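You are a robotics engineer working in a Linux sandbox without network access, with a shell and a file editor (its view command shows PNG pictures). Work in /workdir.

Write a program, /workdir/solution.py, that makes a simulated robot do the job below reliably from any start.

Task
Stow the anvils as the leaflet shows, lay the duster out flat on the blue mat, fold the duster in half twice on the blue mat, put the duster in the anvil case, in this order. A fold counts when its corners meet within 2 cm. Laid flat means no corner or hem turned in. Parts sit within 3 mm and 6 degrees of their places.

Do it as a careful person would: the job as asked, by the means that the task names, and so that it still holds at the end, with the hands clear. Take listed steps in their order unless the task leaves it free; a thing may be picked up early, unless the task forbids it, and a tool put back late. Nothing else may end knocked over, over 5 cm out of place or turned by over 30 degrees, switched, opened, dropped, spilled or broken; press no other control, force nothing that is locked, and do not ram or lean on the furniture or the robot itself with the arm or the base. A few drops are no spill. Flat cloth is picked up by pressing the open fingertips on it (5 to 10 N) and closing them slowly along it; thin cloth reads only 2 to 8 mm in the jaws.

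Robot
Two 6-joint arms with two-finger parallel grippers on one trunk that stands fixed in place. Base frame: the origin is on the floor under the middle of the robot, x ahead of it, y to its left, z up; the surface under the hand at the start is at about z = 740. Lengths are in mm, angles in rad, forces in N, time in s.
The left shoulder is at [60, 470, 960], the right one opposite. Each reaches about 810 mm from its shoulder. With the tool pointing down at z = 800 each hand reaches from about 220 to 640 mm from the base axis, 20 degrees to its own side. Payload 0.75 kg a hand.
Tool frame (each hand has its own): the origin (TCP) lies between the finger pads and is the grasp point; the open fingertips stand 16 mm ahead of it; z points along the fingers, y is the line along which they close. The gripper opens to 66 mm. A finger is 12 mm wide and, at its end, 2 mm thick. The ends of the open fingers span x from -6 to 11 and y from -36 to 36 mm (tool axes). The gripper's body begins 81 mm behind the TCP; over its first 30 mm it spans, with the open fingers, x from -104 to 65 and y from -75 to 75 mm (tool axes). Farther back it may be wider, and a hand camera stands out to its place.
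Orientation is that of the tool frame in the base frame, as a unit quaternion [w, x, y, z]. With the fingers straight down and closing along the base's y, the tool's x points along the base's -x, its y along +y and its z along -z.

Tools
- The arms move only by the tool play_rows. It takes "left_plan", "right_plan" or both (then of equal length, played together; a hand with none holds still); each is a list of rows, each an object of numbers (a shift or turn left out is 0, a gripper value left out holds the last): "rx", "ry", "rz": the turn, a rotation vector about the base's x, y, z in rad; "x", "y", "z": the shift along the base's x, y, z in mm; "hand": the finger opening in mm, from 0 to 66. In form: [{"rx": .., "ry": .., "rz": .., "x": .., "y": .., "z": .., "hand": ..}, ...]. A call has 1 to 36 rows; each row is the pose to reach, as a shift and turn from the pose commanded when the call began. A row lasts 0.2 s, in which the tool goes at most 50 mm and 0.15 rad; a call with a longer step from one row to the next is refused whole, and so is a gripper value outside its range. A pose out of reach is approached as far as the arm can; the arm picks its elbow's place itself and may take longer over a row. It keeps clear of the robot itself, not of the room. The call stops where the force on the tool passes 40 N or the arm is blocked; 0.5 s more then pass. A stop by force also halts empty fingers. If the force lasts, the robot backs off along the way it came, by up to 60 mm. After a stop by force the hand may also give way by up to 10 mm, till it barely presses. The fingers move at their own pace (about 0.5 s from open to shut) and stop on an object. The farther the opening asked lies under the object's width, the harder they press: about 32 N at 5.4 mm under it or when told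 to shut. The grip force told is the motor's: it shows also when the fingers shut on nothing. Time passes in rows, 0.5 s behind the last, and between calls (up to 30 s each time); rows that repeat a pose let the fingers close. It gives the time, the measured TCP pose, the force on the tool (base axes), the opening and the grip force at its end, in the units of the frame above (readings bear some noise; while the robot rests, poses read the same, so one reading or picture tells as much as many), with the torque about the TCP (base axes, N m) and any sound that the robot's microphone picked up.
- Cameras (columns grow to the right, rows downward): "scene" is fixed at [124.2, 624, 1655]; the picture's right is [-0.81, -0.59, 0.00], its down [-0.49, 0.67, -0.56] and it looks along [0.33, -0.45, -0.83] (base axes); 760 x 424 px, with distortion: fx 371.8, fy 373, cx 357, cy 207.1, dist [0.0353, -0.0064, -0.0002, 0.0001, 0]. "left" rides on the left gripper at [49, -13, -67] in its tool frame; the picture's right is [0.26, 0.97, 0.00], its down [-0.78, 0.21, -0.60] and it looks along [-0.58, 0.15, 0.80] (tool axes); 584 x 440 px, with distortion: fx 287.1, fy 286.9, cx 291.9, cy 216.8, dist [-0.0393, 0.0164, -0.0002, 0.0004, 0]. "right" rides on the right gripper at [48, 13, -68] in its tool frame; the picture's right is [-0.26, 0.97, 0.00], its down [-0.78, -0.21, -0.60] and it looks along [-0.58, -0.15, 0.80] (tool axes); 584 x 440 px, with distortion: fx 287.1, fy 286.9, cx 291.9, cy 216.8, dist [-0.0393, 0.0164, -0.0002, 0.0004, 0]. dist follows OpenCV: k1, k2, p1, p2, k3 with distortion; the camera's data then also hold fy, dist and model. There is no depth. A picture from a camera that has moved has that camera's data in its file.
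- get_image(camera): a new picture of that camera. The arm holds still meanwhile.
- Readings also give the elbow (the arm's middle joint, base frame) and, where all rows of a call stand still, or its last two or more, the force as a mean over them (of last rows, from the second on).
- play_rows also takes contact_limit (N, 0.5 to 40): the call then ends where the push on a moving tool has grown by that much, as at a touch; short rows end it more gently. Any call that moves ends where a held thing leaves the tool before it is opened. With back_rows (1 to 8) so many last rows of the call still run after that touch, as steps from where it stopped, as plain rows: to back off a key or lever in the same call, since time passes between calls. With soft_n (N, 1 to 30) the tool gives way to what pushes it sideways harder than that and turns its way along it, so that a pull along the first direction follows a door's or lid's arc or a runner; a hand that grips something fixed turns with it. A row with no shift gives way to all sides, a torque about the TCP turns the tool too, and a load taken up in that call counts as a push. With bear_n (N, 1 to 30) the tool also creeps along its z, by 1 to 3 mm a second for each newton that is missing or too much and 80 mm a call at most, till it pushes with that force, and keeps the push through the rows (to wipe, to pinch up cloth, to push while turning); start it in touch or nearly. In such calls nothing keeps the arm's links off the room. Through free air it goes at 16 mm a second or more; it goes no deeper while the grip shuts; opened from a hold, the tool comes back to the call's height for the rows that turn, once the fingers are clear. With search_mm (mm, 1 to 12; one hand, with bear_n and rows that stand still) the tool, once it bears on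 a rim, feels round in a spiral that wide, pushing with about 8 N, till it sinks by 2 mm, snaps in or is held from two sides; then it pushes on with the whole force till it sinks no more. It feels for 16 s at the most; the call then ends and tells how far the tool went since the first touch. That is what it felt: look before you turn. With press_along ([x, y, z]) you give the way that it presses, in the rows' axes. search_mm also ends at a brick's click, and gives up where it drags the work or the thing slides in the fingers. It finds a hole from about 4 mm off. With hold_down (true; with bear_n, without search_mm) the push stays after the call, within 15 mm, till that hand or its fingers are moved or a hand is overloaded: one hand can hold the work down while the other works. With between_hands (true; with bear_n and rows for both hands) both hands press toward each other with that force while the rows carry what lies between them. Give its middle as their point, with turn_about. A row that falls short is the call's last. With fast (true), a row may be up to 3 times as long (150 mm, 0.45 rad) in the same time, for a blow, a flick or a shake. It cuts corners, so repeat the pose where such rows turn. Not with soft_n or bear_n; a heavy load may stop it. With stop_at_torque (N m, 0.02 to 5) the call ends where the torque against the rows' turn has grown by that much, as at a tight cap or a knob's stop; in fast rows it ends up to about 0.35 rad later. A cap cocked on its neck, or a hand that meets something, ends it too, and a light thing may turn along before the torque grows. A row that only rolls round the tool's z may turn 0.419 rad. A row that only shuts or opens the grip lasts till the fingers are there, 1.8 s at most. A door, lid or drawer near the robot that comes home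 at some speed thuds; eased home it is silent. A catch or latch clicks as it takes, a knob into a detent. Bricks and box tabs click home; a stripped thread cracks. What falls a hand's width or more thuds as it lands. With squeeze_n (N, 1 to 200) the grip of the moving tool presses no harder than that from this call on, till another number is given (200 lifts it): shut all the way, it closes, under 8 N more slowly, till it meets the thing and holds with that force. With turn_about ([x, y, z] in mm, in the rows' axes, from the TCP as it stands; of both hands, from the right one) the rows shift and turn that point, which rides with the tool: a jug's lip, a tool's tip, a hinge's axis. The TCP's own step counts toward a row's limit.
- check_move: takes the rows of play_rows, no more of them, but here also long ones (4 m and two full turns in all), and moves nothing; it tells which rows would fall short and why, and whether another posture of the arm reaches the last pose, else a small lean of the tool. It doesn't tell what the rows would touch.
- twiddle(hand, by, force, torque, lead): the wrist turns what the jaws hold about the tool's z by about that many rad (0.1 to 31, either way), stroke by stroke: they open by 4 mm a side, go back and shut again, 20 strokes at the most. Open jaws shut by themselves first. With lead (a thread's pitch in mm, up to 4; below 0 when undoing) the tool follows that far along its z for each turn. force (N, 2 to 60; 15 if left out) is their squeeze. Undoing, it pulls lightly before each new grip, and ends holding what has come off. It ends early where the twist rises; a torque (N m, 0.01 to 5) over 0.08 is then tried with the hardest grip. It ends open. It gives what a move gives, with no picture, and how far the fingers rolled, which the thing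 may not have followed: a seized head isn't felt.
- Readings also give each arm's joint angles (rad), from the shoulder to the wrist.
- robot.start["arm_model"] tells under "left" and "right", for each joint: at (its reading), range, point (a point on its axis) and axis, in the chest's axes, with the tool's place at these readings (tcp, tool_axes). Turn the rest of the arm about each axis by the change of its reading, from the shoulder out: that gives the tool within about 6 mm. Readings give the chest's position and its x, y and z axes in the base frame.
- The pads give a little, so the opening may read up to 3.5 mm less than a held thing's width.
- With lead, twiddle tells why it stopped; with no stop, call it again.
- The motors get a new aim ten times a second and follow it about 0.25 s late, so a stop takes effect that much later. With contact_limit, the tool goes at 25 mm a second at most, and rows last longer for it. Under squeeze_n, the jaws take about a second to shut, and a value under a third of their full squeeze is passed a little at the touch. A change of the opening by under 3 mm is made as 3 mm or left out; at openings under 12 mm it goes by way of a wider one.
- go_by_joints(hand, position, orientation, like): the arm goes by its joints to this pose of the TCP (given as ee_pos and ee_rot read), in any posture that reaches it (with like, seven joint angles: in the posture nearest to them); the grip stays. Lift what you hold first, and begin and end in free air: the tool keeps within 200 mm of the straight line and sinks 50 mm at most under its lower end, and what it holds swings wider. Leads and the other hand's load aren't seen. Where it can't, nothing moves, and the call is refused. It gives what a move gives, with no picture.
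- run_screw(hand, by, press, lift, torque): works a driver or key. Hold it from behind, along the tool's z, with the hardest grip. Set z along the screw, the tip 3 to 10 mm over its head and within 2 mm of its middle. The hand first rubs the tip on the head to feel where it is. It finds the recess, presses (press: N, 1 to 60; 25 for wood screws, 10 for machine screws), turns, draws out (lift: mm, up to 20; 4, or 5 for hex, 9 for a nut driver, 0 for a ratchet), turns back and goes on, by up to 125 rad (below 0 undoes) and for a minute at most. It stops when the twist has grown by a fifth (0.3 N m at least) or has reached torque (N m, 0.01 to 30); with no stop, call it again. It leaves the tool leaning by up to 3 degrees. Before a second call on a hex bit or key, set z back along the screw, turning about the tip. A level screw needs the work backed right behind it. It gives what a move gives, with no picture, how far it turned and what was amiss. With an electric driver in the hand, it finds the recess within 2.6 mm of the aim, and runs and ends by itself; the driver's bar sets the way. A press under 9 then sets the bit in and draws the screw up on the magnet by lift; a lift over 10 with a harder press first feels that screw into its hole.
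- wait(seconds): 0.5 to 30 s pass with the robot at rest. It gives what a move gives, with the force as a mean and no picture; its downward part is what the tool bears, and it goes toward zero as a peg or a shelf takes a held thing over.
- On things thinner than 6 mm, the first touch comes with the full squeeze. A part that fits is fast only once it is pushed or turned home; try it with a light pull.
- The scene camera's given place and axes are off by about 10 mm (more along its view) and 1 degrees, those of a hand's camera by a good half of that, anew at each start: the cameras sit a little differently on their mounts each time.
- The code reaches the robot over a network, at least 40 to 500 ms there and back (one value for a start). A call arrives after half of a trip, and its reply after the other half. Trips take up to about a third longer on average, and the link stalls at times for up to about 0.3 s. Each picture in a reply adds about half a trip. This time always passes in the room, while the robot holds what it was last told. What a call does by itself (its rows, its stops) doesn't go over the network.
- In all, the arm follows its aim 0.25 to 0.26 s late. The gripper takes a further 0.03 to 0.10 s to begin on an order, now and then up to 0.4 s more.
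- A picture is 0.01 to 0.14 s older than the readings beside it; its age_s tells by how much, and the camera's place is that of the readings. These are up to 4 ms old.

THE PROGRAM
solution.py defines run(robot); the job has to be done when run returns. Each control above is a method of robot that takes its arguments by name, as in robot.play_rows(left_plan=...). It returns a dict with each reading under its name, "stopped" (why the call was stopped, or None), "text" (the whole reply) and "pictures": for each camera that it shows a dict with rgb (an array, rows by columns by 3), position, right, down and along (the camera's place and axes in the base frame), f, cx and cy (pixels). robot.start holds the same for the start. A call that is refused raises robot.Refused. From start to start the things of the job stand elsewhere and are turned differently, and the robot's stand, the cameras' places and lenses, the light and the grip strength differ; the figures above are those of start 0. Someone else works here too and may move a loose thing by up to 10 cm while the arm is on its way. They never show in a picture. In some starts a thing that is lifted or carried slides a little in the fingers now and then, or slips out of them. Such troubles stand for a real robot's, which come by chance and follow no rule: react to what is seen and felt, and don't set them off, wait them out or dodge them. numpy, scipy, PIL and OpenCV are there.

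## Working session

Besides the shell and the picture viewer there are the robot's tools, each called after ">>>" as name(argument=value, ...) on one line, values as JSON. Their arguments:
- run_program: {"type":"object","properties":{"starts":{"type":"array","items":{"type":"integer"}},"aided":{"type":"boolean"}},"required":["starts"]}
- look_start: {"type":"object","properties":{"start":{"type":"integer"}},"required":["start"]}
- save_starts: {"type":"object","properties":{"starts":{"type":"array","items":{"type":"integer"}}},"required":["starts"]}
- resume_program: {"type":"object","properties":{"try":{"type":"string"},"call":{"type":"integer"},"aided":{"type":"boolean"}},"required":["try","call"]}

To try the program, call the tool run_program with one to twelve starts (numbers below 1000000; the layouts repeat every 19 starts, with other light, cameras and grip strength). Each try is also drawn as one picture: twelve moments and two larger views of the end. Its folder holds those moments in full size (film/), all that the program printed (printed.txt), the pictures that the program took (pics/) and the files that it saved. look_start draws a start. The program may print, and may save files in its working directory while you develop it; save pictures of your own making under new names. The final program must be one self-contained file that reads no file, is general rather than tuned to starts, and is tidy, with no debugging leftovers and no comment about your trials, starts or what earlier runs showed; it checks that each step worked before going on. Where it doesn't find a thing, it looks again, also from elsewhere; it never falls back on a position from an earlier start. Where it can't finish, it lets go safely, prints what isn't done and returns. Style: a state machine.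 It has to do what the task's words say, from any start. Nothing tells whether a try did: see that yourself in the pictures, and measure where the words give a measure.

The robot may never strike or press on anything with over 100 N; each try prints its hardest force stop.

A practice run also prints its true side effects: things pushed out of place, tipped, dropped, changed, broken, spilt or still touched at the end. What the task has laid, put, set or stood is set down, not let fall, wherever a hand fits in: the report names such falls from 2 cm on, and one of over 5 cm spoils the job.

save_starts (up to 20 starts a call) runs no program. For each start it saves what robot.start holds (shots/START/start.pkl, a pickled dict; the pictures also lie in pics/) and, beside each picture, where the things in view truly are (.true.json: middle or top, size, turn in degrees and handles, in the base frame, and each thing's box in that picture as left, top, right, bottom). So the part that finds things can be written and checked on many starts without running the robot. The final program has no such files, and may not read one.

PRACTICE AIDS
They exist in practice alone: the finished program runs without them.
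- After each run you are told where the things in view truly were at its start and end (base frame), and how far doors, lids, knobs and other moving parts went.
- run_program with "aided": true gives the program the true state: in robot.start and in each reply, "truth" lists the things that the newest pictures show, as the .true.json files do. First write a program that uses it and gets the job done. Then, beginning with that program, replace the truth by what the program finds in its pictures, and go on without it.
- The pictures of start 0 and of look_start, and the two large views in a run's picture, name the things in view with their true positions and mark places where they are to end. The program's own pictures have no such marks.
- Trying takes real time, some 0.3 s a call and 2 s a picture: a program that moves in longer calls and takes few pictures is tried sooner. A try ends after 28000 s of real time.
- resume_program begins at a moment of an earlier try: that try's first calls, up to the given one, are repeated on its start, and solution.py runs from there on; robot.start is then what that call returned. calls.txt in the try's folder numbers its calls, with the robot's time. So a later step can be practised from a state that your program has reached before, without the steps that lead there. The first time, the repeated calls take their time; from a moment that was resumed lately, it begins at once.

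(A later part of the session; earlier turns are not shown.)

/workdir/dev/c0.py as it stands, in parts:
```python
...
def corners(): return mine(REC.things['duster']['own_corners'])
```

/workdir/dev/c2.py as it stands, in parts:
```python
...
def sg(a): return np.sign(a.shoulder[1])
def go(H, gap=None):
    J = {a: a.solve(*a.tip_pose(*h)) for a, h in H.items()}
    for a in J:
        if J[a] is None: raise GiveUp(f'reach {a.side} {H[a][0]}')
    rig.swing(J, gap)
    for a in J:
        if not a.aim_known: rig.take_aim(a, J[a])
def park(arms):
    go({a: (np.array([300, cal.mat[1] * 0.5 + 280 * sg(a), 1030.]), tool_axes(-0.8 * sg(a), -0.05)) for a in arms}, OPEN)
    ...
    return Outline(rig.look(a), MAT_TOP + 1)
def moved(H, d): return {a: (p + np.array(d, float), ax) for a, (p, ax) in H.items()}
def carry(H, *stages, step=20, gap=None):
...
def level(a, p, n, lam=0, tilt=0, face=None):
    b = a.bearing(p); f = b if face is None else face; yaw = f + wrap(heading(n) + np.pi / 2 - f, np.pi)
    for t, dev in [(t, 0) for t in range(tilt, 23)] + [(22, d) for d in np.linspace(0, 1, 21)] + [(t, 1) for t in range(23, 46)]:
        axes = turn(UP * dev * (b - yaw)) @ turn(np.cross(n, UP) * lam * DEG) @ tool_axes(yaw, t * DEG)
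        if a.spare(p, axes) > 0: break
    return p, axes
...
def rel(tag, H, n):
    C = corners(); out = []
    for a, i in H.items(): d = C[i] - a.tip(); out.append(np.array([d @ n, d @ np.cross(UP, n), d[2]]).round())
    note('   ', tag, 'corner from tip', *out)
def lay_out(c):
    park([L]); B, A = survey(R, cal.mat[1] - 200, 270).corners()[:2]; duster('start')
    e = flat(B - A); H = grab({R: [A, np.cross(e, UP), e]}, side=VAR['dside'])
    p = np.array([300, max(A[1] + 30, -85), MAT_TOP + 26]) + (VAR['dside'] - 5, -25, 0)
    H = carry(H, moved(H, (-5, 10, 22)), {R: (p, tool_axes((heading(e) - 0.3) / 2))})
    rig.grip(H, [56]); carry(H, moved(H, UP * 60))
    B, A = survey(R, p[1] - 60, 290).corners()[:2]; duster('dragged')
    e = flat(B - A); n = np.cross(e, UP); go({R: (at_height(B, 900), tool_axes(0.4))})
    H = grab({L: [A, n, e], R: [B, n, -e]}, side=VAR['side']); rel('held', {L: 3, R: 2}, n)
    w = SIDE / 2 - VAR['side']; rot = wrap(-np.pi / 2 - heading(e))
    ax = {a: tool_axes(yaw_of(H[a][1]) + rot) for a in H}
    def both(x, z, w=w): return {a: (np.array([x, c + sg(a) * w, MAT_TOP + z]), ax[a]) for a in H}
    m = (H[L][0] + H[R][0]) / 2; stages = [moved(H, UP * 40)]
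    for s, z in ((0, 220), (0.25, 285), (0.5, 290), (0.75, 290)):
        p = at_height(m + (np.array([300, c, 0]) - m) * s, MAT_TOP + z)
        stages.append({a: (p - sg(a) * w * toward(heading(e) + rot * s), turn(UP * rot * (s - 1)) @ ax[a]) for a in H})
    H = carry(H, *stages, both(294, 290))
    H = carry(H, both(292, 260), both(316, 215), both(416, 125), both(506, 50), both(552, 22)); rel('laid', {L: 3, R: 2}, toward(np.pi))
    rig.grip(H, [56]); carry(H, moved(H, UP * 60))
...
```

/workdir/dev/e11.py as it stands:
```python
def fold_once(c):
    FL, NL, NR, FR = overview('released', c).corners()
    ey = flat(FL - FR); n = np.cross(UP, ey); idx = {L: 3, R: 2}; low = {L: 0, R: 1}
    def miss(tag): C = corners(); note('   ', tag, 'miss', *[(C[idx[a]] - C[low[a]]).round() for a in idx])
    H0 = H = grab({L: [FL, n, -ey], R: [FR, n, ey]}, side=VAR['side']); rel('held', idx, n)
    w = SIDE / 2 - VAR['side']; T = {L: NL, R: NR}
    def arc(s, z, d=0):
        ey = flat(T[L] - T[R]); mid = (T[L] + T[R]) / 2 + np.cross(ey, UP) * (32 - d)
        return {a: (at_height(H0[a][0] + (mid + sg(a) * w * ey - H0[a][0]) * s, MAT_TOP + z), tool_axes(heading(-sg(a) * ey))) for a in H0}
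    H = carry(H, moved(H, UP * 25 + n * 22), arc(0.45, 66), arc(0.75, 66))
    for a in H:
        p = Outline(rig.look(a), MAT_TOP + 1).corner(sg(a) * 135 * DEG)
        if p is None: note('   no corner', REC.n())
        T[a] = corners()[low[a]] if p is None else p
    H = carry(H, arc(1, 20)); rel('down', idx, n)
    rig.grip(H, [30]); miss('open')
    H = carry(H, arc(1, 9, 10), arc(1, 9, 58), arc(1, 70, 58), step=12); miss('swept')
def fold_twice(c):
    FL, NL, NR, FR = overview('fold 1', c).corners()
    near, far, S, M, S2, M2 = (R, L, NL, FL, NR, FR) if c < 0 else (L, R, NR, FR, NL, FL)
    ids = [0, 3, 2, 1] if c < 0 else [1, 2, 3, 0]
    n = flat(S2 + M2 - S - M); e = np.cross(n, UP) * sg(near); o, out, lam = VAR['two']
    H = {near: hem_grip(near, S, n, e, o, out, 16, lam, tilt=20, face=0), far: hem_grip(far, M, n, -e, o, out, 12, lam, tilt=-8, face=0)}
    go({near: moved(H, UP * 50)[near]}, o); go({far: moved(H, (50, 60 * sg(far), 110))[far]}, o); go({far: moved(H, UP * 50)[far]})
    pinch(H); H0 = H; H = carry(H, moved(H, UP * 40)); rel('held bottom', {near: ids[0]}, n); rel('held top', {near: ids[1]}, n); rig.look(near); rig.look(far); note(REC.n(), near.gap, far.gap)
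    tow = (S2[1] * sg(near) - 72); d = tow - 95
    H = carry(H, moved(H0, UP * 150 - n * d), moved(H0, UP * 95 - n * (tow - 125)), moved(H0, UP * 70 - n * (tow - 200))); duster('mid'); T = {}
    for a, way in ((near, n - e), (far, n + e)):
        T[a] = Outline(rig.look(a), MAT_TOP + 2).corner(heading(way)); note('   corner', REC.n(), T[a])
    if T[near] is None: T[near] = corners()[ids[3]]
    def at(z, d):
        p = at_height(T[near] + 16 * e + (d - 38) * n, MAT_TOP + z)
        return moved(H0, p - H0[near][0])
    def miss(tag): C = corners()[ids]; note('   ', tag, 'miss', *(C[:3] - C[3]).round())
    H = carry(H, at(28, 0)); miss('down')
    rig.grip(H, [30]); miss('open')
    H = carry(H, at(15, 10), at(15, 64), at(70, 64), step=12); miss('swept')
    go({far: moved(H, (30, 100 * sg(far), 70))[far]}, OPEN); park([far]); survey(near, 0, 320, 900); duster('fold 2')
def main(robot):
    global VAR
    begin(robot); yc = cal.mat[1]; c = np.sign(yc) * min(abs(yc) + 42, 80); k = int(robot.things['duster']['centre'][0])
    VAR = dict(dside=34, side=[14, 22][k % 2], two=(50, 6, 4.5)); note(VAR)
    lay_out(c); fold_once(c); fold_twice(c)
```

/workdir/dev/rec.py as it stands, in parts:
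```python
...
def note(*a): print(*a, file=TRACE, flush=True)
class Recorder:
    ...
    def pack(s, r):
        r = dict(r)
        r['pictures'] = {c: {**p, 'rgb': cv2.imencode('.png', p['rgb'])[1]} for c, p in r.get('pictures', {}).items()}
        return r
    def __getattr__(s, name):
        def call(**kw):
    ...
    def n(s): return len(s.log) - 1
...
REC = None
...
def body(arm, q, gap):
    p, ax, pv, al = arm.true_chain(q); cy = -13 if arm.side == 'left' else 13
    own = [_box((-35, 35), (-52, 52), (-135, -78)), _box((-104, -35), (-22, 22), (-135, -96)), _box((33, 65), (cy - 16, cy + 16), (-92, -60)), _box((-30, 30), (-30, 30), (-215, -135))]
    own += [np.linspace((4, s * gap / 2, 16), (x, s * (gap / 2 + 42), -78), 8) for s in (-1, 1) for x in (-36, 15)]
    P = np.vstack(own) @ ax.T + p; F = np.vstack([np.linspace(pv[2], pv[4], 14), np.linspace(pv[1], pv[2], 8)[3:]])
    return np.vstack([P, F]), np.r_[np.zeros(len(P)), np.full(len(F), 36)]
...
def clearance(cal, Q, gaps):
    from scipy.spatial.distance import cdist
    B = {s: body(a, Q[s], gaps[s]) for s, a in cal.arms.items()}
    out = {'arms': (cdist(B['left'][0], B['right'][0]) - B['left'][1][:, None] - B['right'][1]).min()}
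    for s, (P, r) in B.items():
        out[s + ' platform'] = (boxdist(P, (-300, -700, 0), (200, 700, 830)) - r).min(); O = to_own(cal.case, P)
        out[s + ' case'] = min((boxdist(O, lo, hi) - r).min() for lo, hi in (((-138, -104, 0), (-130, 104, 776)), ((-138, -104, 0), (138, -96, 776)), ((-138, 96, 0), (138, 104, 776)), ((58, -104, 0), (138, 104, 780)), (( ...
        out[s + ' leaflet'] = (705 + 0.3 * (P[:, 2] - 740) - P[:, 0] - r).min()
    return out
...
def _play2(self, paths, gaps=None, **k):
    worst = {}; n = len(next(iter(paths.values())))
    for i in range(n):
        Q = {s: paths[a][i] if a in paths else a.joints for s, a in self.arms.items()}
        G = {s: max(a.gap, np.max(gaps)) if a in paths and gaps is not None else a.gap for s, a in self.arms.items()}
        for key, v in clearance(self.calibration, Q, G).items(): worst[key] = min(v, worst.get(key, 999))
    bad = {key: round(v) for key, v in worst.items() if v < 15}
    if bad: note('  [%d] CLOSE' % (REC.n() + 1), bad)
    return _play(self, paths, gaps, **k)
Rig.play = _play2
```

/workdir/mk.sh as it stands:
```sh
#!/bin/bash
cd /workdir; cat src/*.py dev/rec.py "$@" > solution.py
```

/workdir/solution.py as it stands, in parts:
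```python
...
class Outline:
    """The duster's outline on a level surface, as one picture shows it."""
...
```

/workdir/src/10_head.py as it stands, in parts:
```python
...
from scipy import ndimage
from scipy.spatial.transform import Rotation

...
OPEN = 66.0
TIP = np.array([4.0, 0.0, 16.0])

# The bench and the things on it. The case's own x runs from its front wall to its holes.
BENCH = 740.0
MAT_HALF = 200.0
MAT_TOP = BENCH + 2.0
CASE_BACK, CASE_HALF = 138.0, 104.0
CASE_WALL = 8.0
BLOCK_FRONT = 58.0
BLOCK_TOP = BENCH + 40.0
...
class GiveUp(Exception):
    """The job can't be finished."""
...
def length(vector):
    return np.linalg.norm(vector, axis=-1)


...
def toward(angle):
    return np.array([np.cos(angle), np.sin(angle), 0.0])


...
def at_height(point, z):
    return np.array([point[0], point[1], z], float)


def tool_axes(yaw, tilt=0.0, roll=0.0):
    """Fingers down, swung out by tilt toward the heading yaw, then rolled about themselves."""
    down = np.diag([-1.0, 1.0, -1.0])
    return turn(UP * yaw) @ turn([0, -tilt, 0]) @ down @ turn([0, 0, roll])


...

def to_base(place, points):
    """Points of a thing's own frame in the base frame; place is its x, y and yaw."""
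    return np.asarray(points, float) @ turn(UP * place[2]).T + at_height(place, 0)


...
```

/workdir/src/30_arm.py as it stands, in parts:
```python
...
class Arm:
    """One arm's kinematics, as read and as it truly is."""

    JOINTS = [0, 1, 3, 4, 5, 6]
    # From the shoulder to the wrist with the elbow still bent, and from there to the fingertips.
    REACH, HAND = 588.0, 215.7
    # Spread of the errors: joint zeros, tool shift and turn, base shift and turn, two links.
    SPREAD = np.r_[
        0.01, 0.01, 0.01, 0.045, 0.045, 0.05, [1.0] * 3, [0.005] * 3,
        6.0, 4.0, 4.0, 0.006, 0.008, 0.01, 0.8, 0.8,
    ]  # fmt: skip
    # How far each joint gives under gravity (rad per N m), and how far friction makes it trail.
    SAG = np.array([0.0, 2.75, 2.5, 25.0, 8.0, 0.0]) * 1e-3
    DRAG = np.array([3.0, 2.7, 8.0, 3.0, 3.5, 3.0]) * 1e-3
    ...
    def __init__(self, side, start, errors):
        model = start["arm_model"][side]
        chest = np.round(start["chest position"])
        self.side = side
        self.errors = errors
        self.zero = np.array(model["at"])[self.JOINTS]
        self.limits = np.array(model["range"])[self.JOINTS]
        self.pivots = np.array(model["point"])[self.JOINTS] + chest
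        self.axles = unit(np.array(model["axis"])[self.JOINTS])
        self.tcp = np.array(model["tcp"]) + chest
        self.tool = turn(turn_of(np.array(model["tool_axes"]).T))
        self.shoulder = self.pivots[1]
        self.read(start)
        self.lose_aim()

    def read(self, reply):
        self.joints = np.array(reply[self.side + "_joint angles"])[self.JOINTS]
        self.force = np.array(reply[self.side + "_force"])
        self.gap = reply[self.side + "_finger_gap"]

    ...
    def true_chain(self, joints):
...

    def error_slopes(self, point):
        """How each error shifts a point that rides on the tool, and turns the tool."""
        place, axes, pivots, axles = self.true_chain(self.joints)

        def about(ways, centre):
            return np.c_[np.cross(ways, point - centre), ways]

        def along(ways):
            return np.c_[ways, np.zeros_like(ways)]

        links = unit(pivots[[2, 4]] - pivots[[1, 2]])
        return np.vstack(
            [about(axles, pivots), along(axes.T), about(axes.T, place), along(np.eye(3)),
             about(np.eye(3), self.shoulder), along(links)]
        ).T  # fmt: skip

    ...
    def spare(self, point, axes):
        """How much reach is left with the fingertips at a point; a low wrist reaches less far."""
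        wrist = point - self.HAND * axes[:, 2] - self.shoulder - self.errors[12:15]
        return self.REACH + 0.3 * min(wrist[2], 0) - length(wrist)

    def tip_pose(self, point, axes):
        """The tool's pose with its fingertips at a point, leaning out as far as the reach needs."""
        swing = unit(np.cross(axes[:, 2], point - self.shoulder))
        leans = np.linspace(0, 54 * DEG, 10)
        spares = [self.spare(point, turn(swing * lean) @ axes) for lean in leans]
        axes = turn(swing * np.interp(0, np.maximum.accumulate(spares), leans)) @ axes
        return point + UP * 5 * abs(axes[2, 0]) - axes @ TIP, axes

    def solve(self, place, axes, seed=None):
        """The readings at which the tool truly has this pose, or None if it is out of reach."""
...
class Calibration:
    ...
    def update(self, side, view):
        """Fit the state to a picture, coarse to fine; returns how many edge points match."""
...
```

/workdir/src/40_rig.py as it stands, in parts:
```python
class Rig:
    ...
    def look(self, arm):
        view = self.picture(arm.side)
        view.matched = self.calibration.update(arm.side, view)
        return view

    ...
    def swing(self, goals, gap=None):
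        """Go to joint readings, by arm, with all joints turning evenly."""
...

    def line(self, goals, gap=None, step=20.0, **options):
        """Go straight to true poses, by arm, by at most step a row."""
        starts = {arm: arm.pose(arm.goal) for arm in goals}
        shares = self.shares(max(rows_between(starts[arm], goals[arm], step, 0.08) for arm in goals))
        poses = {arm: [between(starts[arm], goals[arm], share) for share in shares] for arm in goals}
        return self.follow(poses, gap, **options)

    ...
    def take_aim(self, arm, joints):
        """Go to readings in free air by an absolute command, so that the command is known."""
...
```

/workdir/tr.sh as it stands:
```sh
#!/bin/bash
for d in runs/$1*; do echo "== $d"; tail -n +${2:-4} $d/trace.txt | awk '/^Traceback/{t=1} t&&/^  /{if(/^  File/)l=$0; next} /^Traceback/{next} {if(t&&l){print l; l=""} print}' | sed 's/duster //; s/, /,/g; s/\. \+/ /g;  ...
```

View /workdir/tmp/a.png

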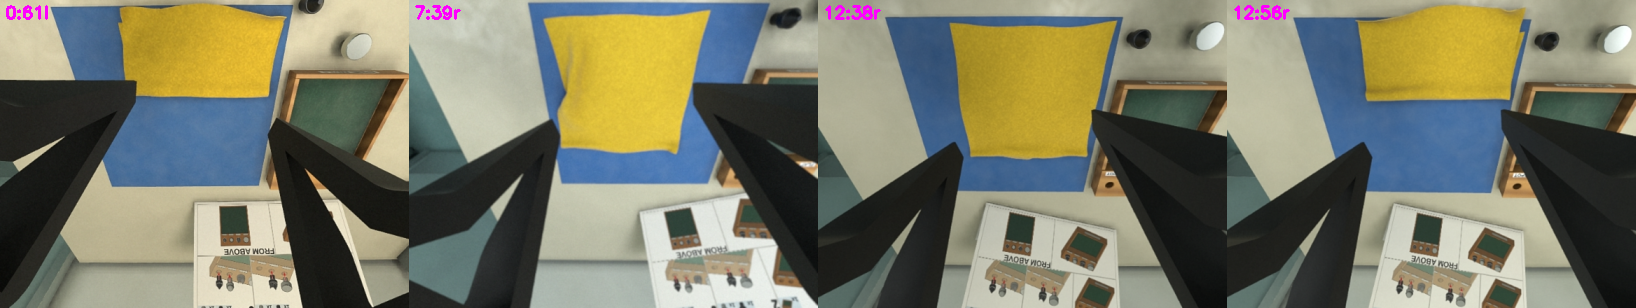

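```bash
cd /workdir && python3 - <<'E'
p='src/10_head.py'; s=open(p).read()
s=s.replace("from scipy.spatial.transform import Rotation","from scipy.spatial.distance import cdist\nfrom scipy.spatial.transform import Rotation")
s=s.replace('''TIP = np.array([4.0, 0.0, 16.0])
''','''TIP = np.array([4.0, 0.0, 16.0])
GRIPPER_BOXES = (
    ((-35, -54, -135), (35, 54, -78)),
    ((-104, -22, -135), (-35, 22, -96)),
    ((33, -28, -92), (65, 28, -60)),
    ((-30, -30, -215), (30, 30, -135)),
)
PLATFORM = ((-300, -700, 0), (200, 700, 830))
''')
s=s.replace('''def to_base(place''','''def box_points(low, high, step=18.0):
    spans = [np.linspace(*ends, 2 + int((ends[1] - ends[0]) / step)) for ends in zip(low, high)]
    return np.reshape(np.meshgrid(*spans), (3, -1)).T


def box_distance(points, low, high):
    return length(points - np.clip(points, low, high))


def to_base(place''')
open(p,'w').write(s)
p='src/30_arm.py'; s=open(p).read()
s=s.replace('''    def error_slopes(''','''    def body(self, joints, gap):
        """The centres and radii of balls that stand for the gripper and the arm."""
        place, axes, pivots, _ = self.true_chain(joints)
        own = [box_points(*box) for box in GRIPPER_BOXES]
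        for sign in (-1, 1):
            tip = TIP + (0, sign * gap / 2, 0)
            own += [np.linspace(tip, (x, sign * (gap / 2 + 42), -78), 8) for x in (-36, 15)]
        gripper = np.vstack(own) @ axes.T + place
        links = np.linspace(pivots[[1, 2]], pivots[[2, 4]], 12).reshape(-1, 3)[6:]
        return np.vstack([gripper, links]), np.repeat([0.0, 36.0], [len(gripper), len(links)])

    def error_slopes(''')
open(p,'w').write(s)
p='src/40_rig.py'; s=open(p).read()
s=s.replace('''    def line(self, goals''','''    def clearance(self, plan):
        """How near the arms come to each other on a list of swings, at each of their stages."""
        now, gaps = {arm: arm.goal for arm in self.arms.values()}, []
        for goals in plan:
            for stage in zip(*(np.linspace(now[arm], goals.get(arm, now[arm]), 12) for arm in now)):
                (left, radii), (right, others) = (arm.body(at, 50) for arm, at in zip(now, stage))
                gaps.append((cdist(left, right) - radii[:, None] - others).min())
            now.update(goals)
        return gaps

    def rest(self, arm):
        """The readings at which an arm is out of the other's way."""
        point = np.array([320.0, 300 * arm.sign, 1030.0])
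        return arm.solve(*arm.tip_pose(point, tool_axes(-0.6 * arm.sign)))

    def go(self, goals, gap=None):
        """Swing to readings, by arm, in an order that keeps the arms clear of each other."""
        plans = [[goals]]
        for aside in (False, True):
            for first, second in (self.arms.values(), reversed(self.arms.values())):
                turns = [{arm: goals[arm]} for arm in (first, second) if arm in goals]
                plans.append([{second: self.rest(second)}] * aside + turns)
        for plan in plans:
            gaps = self.clearance(plan)
            if gaps[-1] > 8 and min(gaps) > min(30, gaps[0] - 4, gaps[-1] - 4):
                break
        else:
            raise GiveUp("the arms are in each other's way")
        for step in plan:
            self.swing(step, gap)
        for arm, joints in goals.items():
            if not arm.aim_known:
                self.take_aim(arm, joints)

    def line(self, goals''')
open(p,'w').write(s)
p='src/30_arm.py'; s=open(p).read()
s=s.replace("        self.side = side\n","        self.side = side\n        self.sign = 1 if side == \"left\" else -1\n")
open(p,'w').write(s)

p='dev/c2.py'; s=open(p).read()
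s=s.replace('''    rig.swing(J, gap)
    for a in J:
        if not a.aim_known: rig.take_aim(a, J[a])
''','''    rig.go(J, gap)
''')
a=s.index('def park('); b=s.index('def moved(')
s=s[:a]+'''def park(arms): rig.go({a: rig.rest(a) for a in arms}, OPEN)
def survey(a, y, x=325, z=1055, need=range(4)):
    C = [None] * 4
    for dx, dy in ((0, 0), (0, 45), (0, -40), (-40, 0)):
        go({a: (np.array([x + dx, y + dy * sg(a), z], float), tool_axes(-0.26 * sg(a), -0.06))}, OPEN)
        C = [new if old is None else old for old, new in zip(C, Outline(rig.look(a), MAT_TOP + 1).corners())]
        if all(C[i] is not None for i in need): return C
    raise GiveUp('corner')
'''+s[b:]
s=s.replace("270).corners()[:2]","270, need=(0, 1))[:2]").replace("290).corners()[:2]","290, need=(0, 1))[:2]")
s=s.replace("; go({R: (at_height(B, 900), tool_axes(0.4))})","")
s=s.replace("np.array([300, c, 0]) - m","np.array([270, c, 0]) - m").replace("both(294, 290))","both(264, 290))").replace("both(292, 260), both(316, 215), both(416, 125), both(506, 50), both(552, 22)","both(264, 260), both(290, 215), both(400, 125), both(504, 50), both(548, 22)")
s=s.replace("; rel('laid', {L: 3, R: 2}, toward(np.pi))","")
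s=s.replace("[(t, 0) for t in range(tilt, 23)] + [(22, d) for d in np.linspace(0, 1, 21)] + [(t, 1) for t in range(23, 46)]","[(t, 0) for t in range(tilt, 25)] + [(24, d) for d in np.linspace(0, 1, 21)] + [(t, 1) for t in range(25, 46)]")
open(p,'w').write(s)
p='src/30_arm.py'; s=open(p).read()
s=s.replace("588.0, 215.7","594.0, 215.7").replace("self.REACH + 0.3 * min","self.REACH + 0.36 * min")
open(p,'w').write(s)
p='dev/e11.py'; s=open(p).read()
s=s.replace("c).corners()","c)").replace("(32 - d)","(42 - d)").replace("arc(1, 9, 10), arc(1, 9, 58), arc(1, 70, 58)","arc(1, 9, 10), arc(1, 9, 54), arc(1, 70, 50)")
s=s.replace("c = np.sign(yc) * min(abs(yc) + 42, 80)","c = np.sign(yc) * max(abs(yc) - 41, 48)").replace("dside=34, side=[14, 22][k % 2]","dside=60, side=18")
s=s.replace("survey(near, 0, 320, 900)","survey(near, 0, 320, 900, ())").replace("rel('held', idx, n)\n","\n")
open(p,'w').write(s)
p='dev/rec.py'; s=open(p).read()
s=s.replace("if v < 15}","if v < 10}").replace("    if bad: note('  [%d] CLOSE' % (REC.n() + 1), bad)\n","    if bad and bad != getattr(self, 'bad', 0): note('  [%d] CLOSE' % (REC.n() + 1), bad)\n    self.bad = bad\n")
s=s.replace("            return r\n        return call","            if 'other arm' in r['text']: raise GiveUp('arms meet')\n            return r\n        return call")
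open(p,'w').write(s)
E
./mk.sh dev/setup.py dev/c0.py dev/c2.py dev/e11.py; python3 -c "import ast;ast.parse(open('solution.py').read())"
```

```text
(no output)
```

>>> run_program(starts=[3,12,7,0], aided=true)

```text
start 3: the program ran to its end; ended at 53 s after 32 calls; force stops 0; side effects: ac cloth is still touched; picture: runs/020_start3/film.png
truly, at the start (base frame, mm): flat anvil middle [303.0, 350.0, 760.0], turned -96.0 degrees; vee anvil middle [337.0, 555.0, 763.0], turned -157.0 degrees; ball anvil middle [510.0, 568.0, 765.0], turned 74.0 degrees; spot anvil middle [321.0, 433.0, 767.0], turned -15.0 degrees; duster middle [546.0, -207.0, 741.0], its own corners [[472.0, -396.0, 723.0], [729.0, -286.0, 742.0], [618.0, -25.0, 743.0], [361.0, -139.0, 741.0]], 100% lying open; blue mat top [485.0, 75.0, 742.0], turned -90.0 degrees; anvil case top [488.0, 395.0, 748.0], turned -90.0 degrees; anvil case middle [525.0, 395.0, 760.0], turned -90.0 degrees
truly, at the end (base frame, mm): flat anvil middle [303.0, 350.0, 760.0], turned -96.0 degrees; vee anvil middle [337.0, 555.0, 763.0], turned -157.0 degrees; ball anvil middle [510.0, 568.0, 765.0], turned 74.0 degrees; spot anvil middle [321.0, 433.0, 767.0], turned -15.0 degrees; duster middle [473.0, -143.0, 770.0], its own corners [[395.0, -320.0, 741.0], [653.0, -206.0, 742.0], [556.0, -18.0, 845.0], [307.0, -113.0, 840.0]], 79% lying open; blue mat top [485.0, 75.0, 742.0], turned -90.0 degrees; anvil case top [488.0, 395.0, 748.0], turned -90.0 degrees; leaflet middle [821.0, 306.0, 873.0], turned -88.0 degrees; anvil case middle [525.0, 395.0, 760.0], turned -90.0 degrees
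^^^^^^^^^^
<run_path>.GiveUp: arms meet

start 12: the program ran to its end; ended at 55 s after 27 calls; force stops 0; side effects: none; picture: runs/020_start12/film.png
truly, at the start (base frame, mm): flat anvil middle [311.0, 203.0, 760.0], turned -113.0 degrees; vee anvil middle [361.0, 377.0, 763.0], turned -47.0 degrees; ball anvil middle [484.0, 415.0, 765.0], turned 87.0 degrees; spot anvil middle [315.0, 99.0, 767.0], turned -71.0 degrees; duster middle [481.0, -409.0, 741.0], its own corners [[334.0, -554.0, 741.0], [616.0, -556.0, 742.0], [623.0, -273.0, 743.0], [341.0, -270.0, 743.0]], 100% lying open; blue mat top [485.0, -125.0, 742.0], turned -90.0 degrees; anvil case top [488.0, 195.0, 748.0], turned -90.0 degrees; anvil case middle [525.0, 195.0, 760.0], turned -90.0 degrees
truly, at the end (base frame, mm): flat anvil middle [311.0, 203.0, 760.0], turned -113.0 degrees; vee anvil middle [361.0, 377.0, 763.0], turned -47.0 degrees; ball anvil middle [484.0, 415.0, 765.0], turned 87.0 degrees; spot anvil middle [315.0, 99.0, 767.0], turned -71.0 degrees; duster middle [401.0, -238.0, 742.0], its own corners [[222.0, -339.0, 740.0], [494.0, -413.0, 742.0], [569.0, -140.0, 743.0], [305.0, -69.0, 743.0]], 100% lying open; blue mat top [485.0, -125.0, 742.0], turned -90.0 degrees; anvil case top [488.0, 195.0, 748.0], turned -90.0 degrees; leaflet middle [879.0, -22.0, 873.0], turned -107.0 degrees; anvil case middle [525.0, 195.0, 760.0], turned -90.0 degrees
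 a pose is out of the right arm's reach

start 7: the program ran to its end; ended at 147 s after 73 calls; force stops 0; side effects: ac cloth is still touched; picture: runs/020_start7/film.png
truly, at the start (base frame, mm): flat anvil middle [291.0, 264.0, 760.0], turned -109.0 degrees; vee anvil middle [445.0, 455.0, 763.0], turned -130.0 degrees; ball anvil middle [340.0, 328.0, 765.0], turned 49.0 degrees; spot anvil middle [307.0, 194.0, 767.0], turned -101.0 degrees; duster middle [468.0, -336.0, 740.0], its own corners [[348.0, -487.0, 708.0], [625.0, -459.0, 742.0], [584.0, -179.0, 743.0], [306.0, -224.0, 743.0]], 100% lying open; blue mat top [485.0, -25.0, 742.0], turned -90.0 degrees; anvil case top [488.0, 295.0, 748.0], turned -90.0 degrees; anvil case middle [525.0, 295.0, 760.0], turned -90.0 degrees; red terminal nut middle [620.0, 645.0, 751.0], turned 90.0 degrees; brass test panel middle [697.0, 630.0, 810.0], turned -90.0 degrees; end cap middle [560.0, 680.0, 749.0], turned 90.0 degrees
truly, at the end (base frame, mm): flat anvil middle [291.0, 264.0, 760.0], turned -109.0 degrees; vee anvil middle [445.0, 455.0, 763.0], turned -130.0 degrees; ball anvil middle [340.0, 328.0, 765.0], turned 49.0 degrees; spot anvil middle [307.0, 194.0, 767.0], turned -101.0 degrees; duster middle [360.0, -27.0, 748.0], its own corners [[324.0, 3.0, 754.0], [313.0, -103.0, 743.0], [288.0, -97.0, 744.0], [280.0, -76.0, 766.0]], 30% lying open; blue mat top [485.0, -25.0, 742.0], turned -90.0 degrees; anvil case top [488.0, 295.0, 748.0], turned -90.0 degrees; anvil case middle [525.0, 295.0, 760.0], turned -90.0 degrees
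: a pose is out of the left arm's reach

start 0: the program ran to its end; ended at 39 s after 23 calls; force stops 0; side effects: none; picture: runs/020_start0/film.png
truly, at the start (base frame, mm): flat anvil middle [343.0, 333.0, 760.0], turned -102.0 degrees; vee anvil middle [315.0, 492.0, 763.0], turned 25.0 degrees; ball anvil middle [454.0, 553.0, 765.0], turned -93.0 degrees; spot anvil middle [284.0, 243.0, 767.0], turned -85.0 degrees; duster middle [484.0, -240.0, 741.0], its own corners [[300.0, -336.0, 741.0], [569.0, -420.0, 742.0], [658.0, -151.0, 743.0], [390.0, -67.0, 743.0]], 100% lying open; blue mat top [485.0, 25.0, 742.0], turned -90.0 degrees; anvil case top [488.0, 345.0, 748.0], turned -90.0 degrees; anvil case middle [525.0, 345.0, 760.0], turned -90.0 degrees
truly, at the end (base frame, mm): flat anvil middle [343.0, 333.0, 760.0], turned -102.0 degrees; vee anvil middle [315.0, 492.0, 763.0], turned 25.0 degrees; ball anvil middle [454.0, 553.0, 765.0], turned -93.0 degrees; spot anvil middle [284.0, 243.0, 767.0], turned -85.0 degrees; duster middle [426.0, -173.0, 742.0], its own corners [[271.0, -309.0, 741.0], [552.0, -326.0, 742.0], [570.0, -43.0, 743.0], [298.0, -26.0, 743.0]], 100% lying open; blue mat top [485.0, 25.0, 742.0], turned -90.0 degrees; anvil case top [488.0, 345.0, 748.0], turned -90.0 degrees; anvil case middle [525.0, 345.0, 760.0], turned -90.0 degrees
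iveUp: the arms are in each other's way
```

```bash
cd /workdir && ./tr.sh 020 5 160 | grep -v " start "
```

```text
== runs/020_start0
 look 15 right [2.4 0.2 0 ] None
 pinch right tilt 2 z 0.3 f 8.6 slid 3 f 10.4 GAP 2.7
[23] dragged [[273,-311,741],[554,-326,742],[571,-43,743],[299,-28,743]] 754.0 1.0 gaps 65.9 65.9
 File "solution.py",line 774,in go
<run_path>.GiveUp: the arms are in each other's way

== runs/020_start12
 look 15 right [1.3 -0.9 0 ] None
 pinch right tilt 2 z 1.2 f 13.4 slid 6 f 12.9 GAP 3.1
[23] dragged [[226,-340,740],[498,-414,742],[573,-141,743],[309,-70,743]] 751.0 1.0 gaps 66.0 66.0
 File "solution.py",line 796,in follow
<run_path>.GiveUp: a pose is out of the right arm's reach

== runs/020_start3
 look 15 right [-1.1 -0 2 ] None
 pinch right tilt 2 z 1.4 f 9.1 slid 5 f 11.2 GAP 1.8
[22] dragged [[401,-378,741],[660,-267,742],[549,-6,743],[296,-115,743]] 747.0 1.0 gaps 66.1 66.1
 [24] CLOSE {'arms': 7}
 look 25 left [0.5 0.3 0 ] None
 pinch left tilt 24 z 1.6 f 7.8 slid 1 f 9.1 GAP 1.4
 pinch right tilt 20 z 2.4 f 7.8 slid 3 f 6.6 GAP 2.1
 held corner from tip [-14 -16 8] [-2 14 -2]
 [32] CLOSE {'arms': -5}
 [32] play_rows ['left hand out of reach,approached as far as the arm can: row 6 (row 6: the arm would meet the other arm; short by 14.0 mm and 0.017 rad)']
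 File "solution.py",line 857,in call
<run_path>.GiveUp: arms meet

== runs/020_start7
 look 15 right [1.1 -1.6 0 ] None
 pinch right tilt 2 z 3.5 f 9.3 slid 3 f 11.1 GAP 4.0
[22] dragged [[232,-359,741],[507,-421,742],[571,-145,743],[301,-84,743]] 747.0 1.0 gaps 66.1 65.9
 pinch left tilt 13 z 3.0 f 8.9 slid 2 f 6.8 GAP 1.6
 pinch right tilt 3 z 1.0 f 11.4 slid 2 f 9.9 GAP 2.2
 held corner from tip [-0 -8 -3] [0 22 1]
[36] released [[278,86,743],[294,-195,744],[572,-177,747],[554,81,743]] 755.0 1.0 gaps 65.7 66.1
 look 38 left [-1 9.8 0 ] [-2.7 7.1 0 ]
 pinch left tilt 17 z 1.9 f 10.4 slid 7 f 10.5 GAP 2.7
 pinch right tilt 4 z 0.7 f 10.1 slid 6 f 11.4 GAP 2.2
 no corner 46
 no corner 47
 down corner from tip [-1 -7 -0] [2 13 21]
 open miss [44 -23 12] [34 18 42]
 swept miss [-10 -21 6] [-13 6 2]
[57] fold 1 [[287,88,743],[304,-193,743],[291,-187,745],[277,67,749]] 757.0 0.54 gaps 65.7 66.1
 [62] CLOSE {'right platform': 5}
 pinch right tilt 20 z 2.1 f 7.7 slid 1 f 4.9 GAP 8.3
 pinch left tilt 9 z 2.0 f 10.5 slid 2 f 9.8 GAP 2.9
 [66] CLOSE {'right platform': 8}
 held bottom corner from tip [-27 -6 -42]
 held top corner from tip [-11 -17 2]
68 8.1 2.9
[69] mid [[322,32,752],[312,-106,744],[287,-100,745],[288,-9,814]] 832.0 0.33 gaps 2.9 8.1
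 corner 70 [286.9 -101.1 744 ]
 corner 71 [439.5 -113.4 744 ]
 down miss [11 106 8] [-27 54 28] [-25 7 1]
 open miss [11 106 11] [-33 27 23] [-25 6 1]
 File "solution.py",line 796,in follow
<run_path>.GiveUp: a pose is out of the left arm's reach
```

```bash
cd /workdir; ls; ls src dev; wc -l src/* dev/*; cat mk.sh; cat src/10_head.py
```

```text
crop.py
dev
last.py
mk.sh
pics
runs
shots
show.py
solution.py
src
start0
tmp
tr.sh
zoom.py
dev:
base0.py
c0.py
c2.py
cl.py
e1.py
e10.py
e11.py
e2.py
e3.py
e4.py
e5.py
e6.py
e7.py
e8.py
e9.py
kin.py
rec.py
res.py
setup.py
util.py

src:
10_head.py
20_view.py
25_outline.py
30_arm.py
40_rig.py
  124 src/10_head.py
  239 src/20_view.py
   36 src/25_outline.py
  276 src/30_arm.py
  159 src/40_rig.py
   37 dev/base0.py
   30 dev/c0.py
   91 dev/c2.py
  133 dev/cl.py
   20 dev/e1.py
   36 dev/e10.py
   43 dev/e11.py
   33 dev/e2.py
   30 dev/e3.py
   27 dev/e4.py
   16 dev/e5.py
   31 dev/e6.py
   32 dev/e7.py
   16 dev/e8.py
   47 dev/e9.py
   36 dev/kin.py
   72 dev/rec.py
    6 dev/res.py
   13 dev/setup.py
   40 dev/util.py
 1623 total
#!/bin/bash
cd /workdir; cat src/*.py dev/rec.py "$@" > solution.py
"""Stow four anvils in their case, lay the duster flat, fold it twice and put it in the case.

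The job is a state machine (class Job). Under it lie:
  View         one picture of a hand camera, with its colours sorted into classes
  Arm          kinematics of one arm, with its errors, sag and friction
  Calibration  a Kalman filter for the arms' errors and the places of mat and case
  Rig          moving and looking
Lengths are in mm, angles in rad, forces in N; places are in the base frame.
"""

import cv2
import numpy as np
from scipy import ndimage
from scipy.spatial.distance import cdist
from scipy.spatial.transform import Rotation

SIDES = ("left", "right")
DEG = np.pi / 180
UP = np.array([0.0, 0.0, 1.0])

# The gripper, in its tool frame.
OPEN = 66.0
TIP = np.array([4.0, 0.0, 16.0])
GRIPPER_BOXES = (
    ((-35, -54, -135), (35, 54, -78)),
    ((-104, -22, -135), (-35, 22, -96)),
    ((33, -28, -92), (65, 28, -60)),
    ((-30, -30, -215), (30, 30, -135)),
)
PLATFORM = ((-300, -700, 0), (200, 700, 830))

# The bench and the things on it. The case's own x runs from its front wall to its holes.
BENCH = 740.0
MAT_HALF = 200.0
MAT_TOP = BENCH + 2.0
CASE_BACK, CASE_HALF = 138.0, 104.0
CASE_WALL = 8.0
BLOCK_FRONT = 58.0
BLOCK_TOP = BENCH + 40.0
WALL_TOP = BENCH + 36.0
FELT_TOP = BENCH + 8.0
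HOLE_X, HOLE_RADIUS = 100.0, 9.8
HOLE_Y = {"flat": 75.0, "vee": 22.0, "ball": -28.0, "spot": -76.0}

# Colour classes of a picture, as bits.
PALE, BLUE, WOOD, FELT, YELLOW, DARK, LIT = 1, 2, 4, 8, 16, 32, 64


class GiveUp(Exception):
    """The job can't be finished."""


# ---------------------------------------------------------------- geometry


def turn(vector):
    """The rotation matrix of a rotation vector."""
    return cv2.Rodrigues(np.asarray(vector, float))[0]


def turn_of(matrix):
    """The rotation vector of a rotation matrix."""
    return Rotation.from_matrix(matrix).as_rotvec()


def unit(vector):
    return vector / (np.linalg.norm(vector, axis=-1, keepdims=True) + 1e-12)


def length(vector):
    return np.linalg.norm(vector, axis=-1)


def heading(vector):
    return float(np.arctan2(vector[1], vector[0]))


def toward(angle):
    return np.array([np.cos(angle), np.sin(angle), 0.0])


def wrap(angle, period=2 * np.pi):
    return (angle + period / 2) % period - period / 2


def at_height(point, z):
    return np.array([point[0], point[1], z], float)


def tool_axes(yaw, tilt=0.0, roll=0.0):
    """Fingers down, swung out by tilt toward the heading yaw, then rolled about themselves."""
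    down = np.diag([-1.0, 1.0, -1.0])
    return turn(UP * yaw) @ turn([0, -tilt, 0]) @ down @ turn([0, 0, roll])


def between(start, end, share):
    """The pose at a share of the way from one pose to another."""
    axes = turn(turn_of(end[1] @ start[1].T) * share) @ start[1]
    return start[0] + (end[0] - start[0]) * share, axes


def rows_between(start, end, shift, angle):
    """How many rows of at most this shift and angle lead from one pose to another."""
    return max(length(end[0] - start[0]) / shift, length(turn_of(end[1] @ start[1].T)) / angle)


def box_points(low, high, step=18.0):
    spans = [np.linspace(*ends, 2 + int((ends[1] - ends[0]) / step)) for ends in zip(low, high)]
    return np.reshape(np.meshgrid(*spans), (3, -1)).T


def box_distance(points, low, high):
    return length(points - np.clip(points, low, high))


def to_base(place, points):
    """Points of a thing's own frame in the base frame; place is its x, y and yaw."""
    return np.asarray(points, float) @ turn(UP * place[2]).T + at_height(place, 0)


def to_own(place, points):
    return (np.asarray(points, float) - at_height(place, 0)) @ turn(UP * place[2])
```

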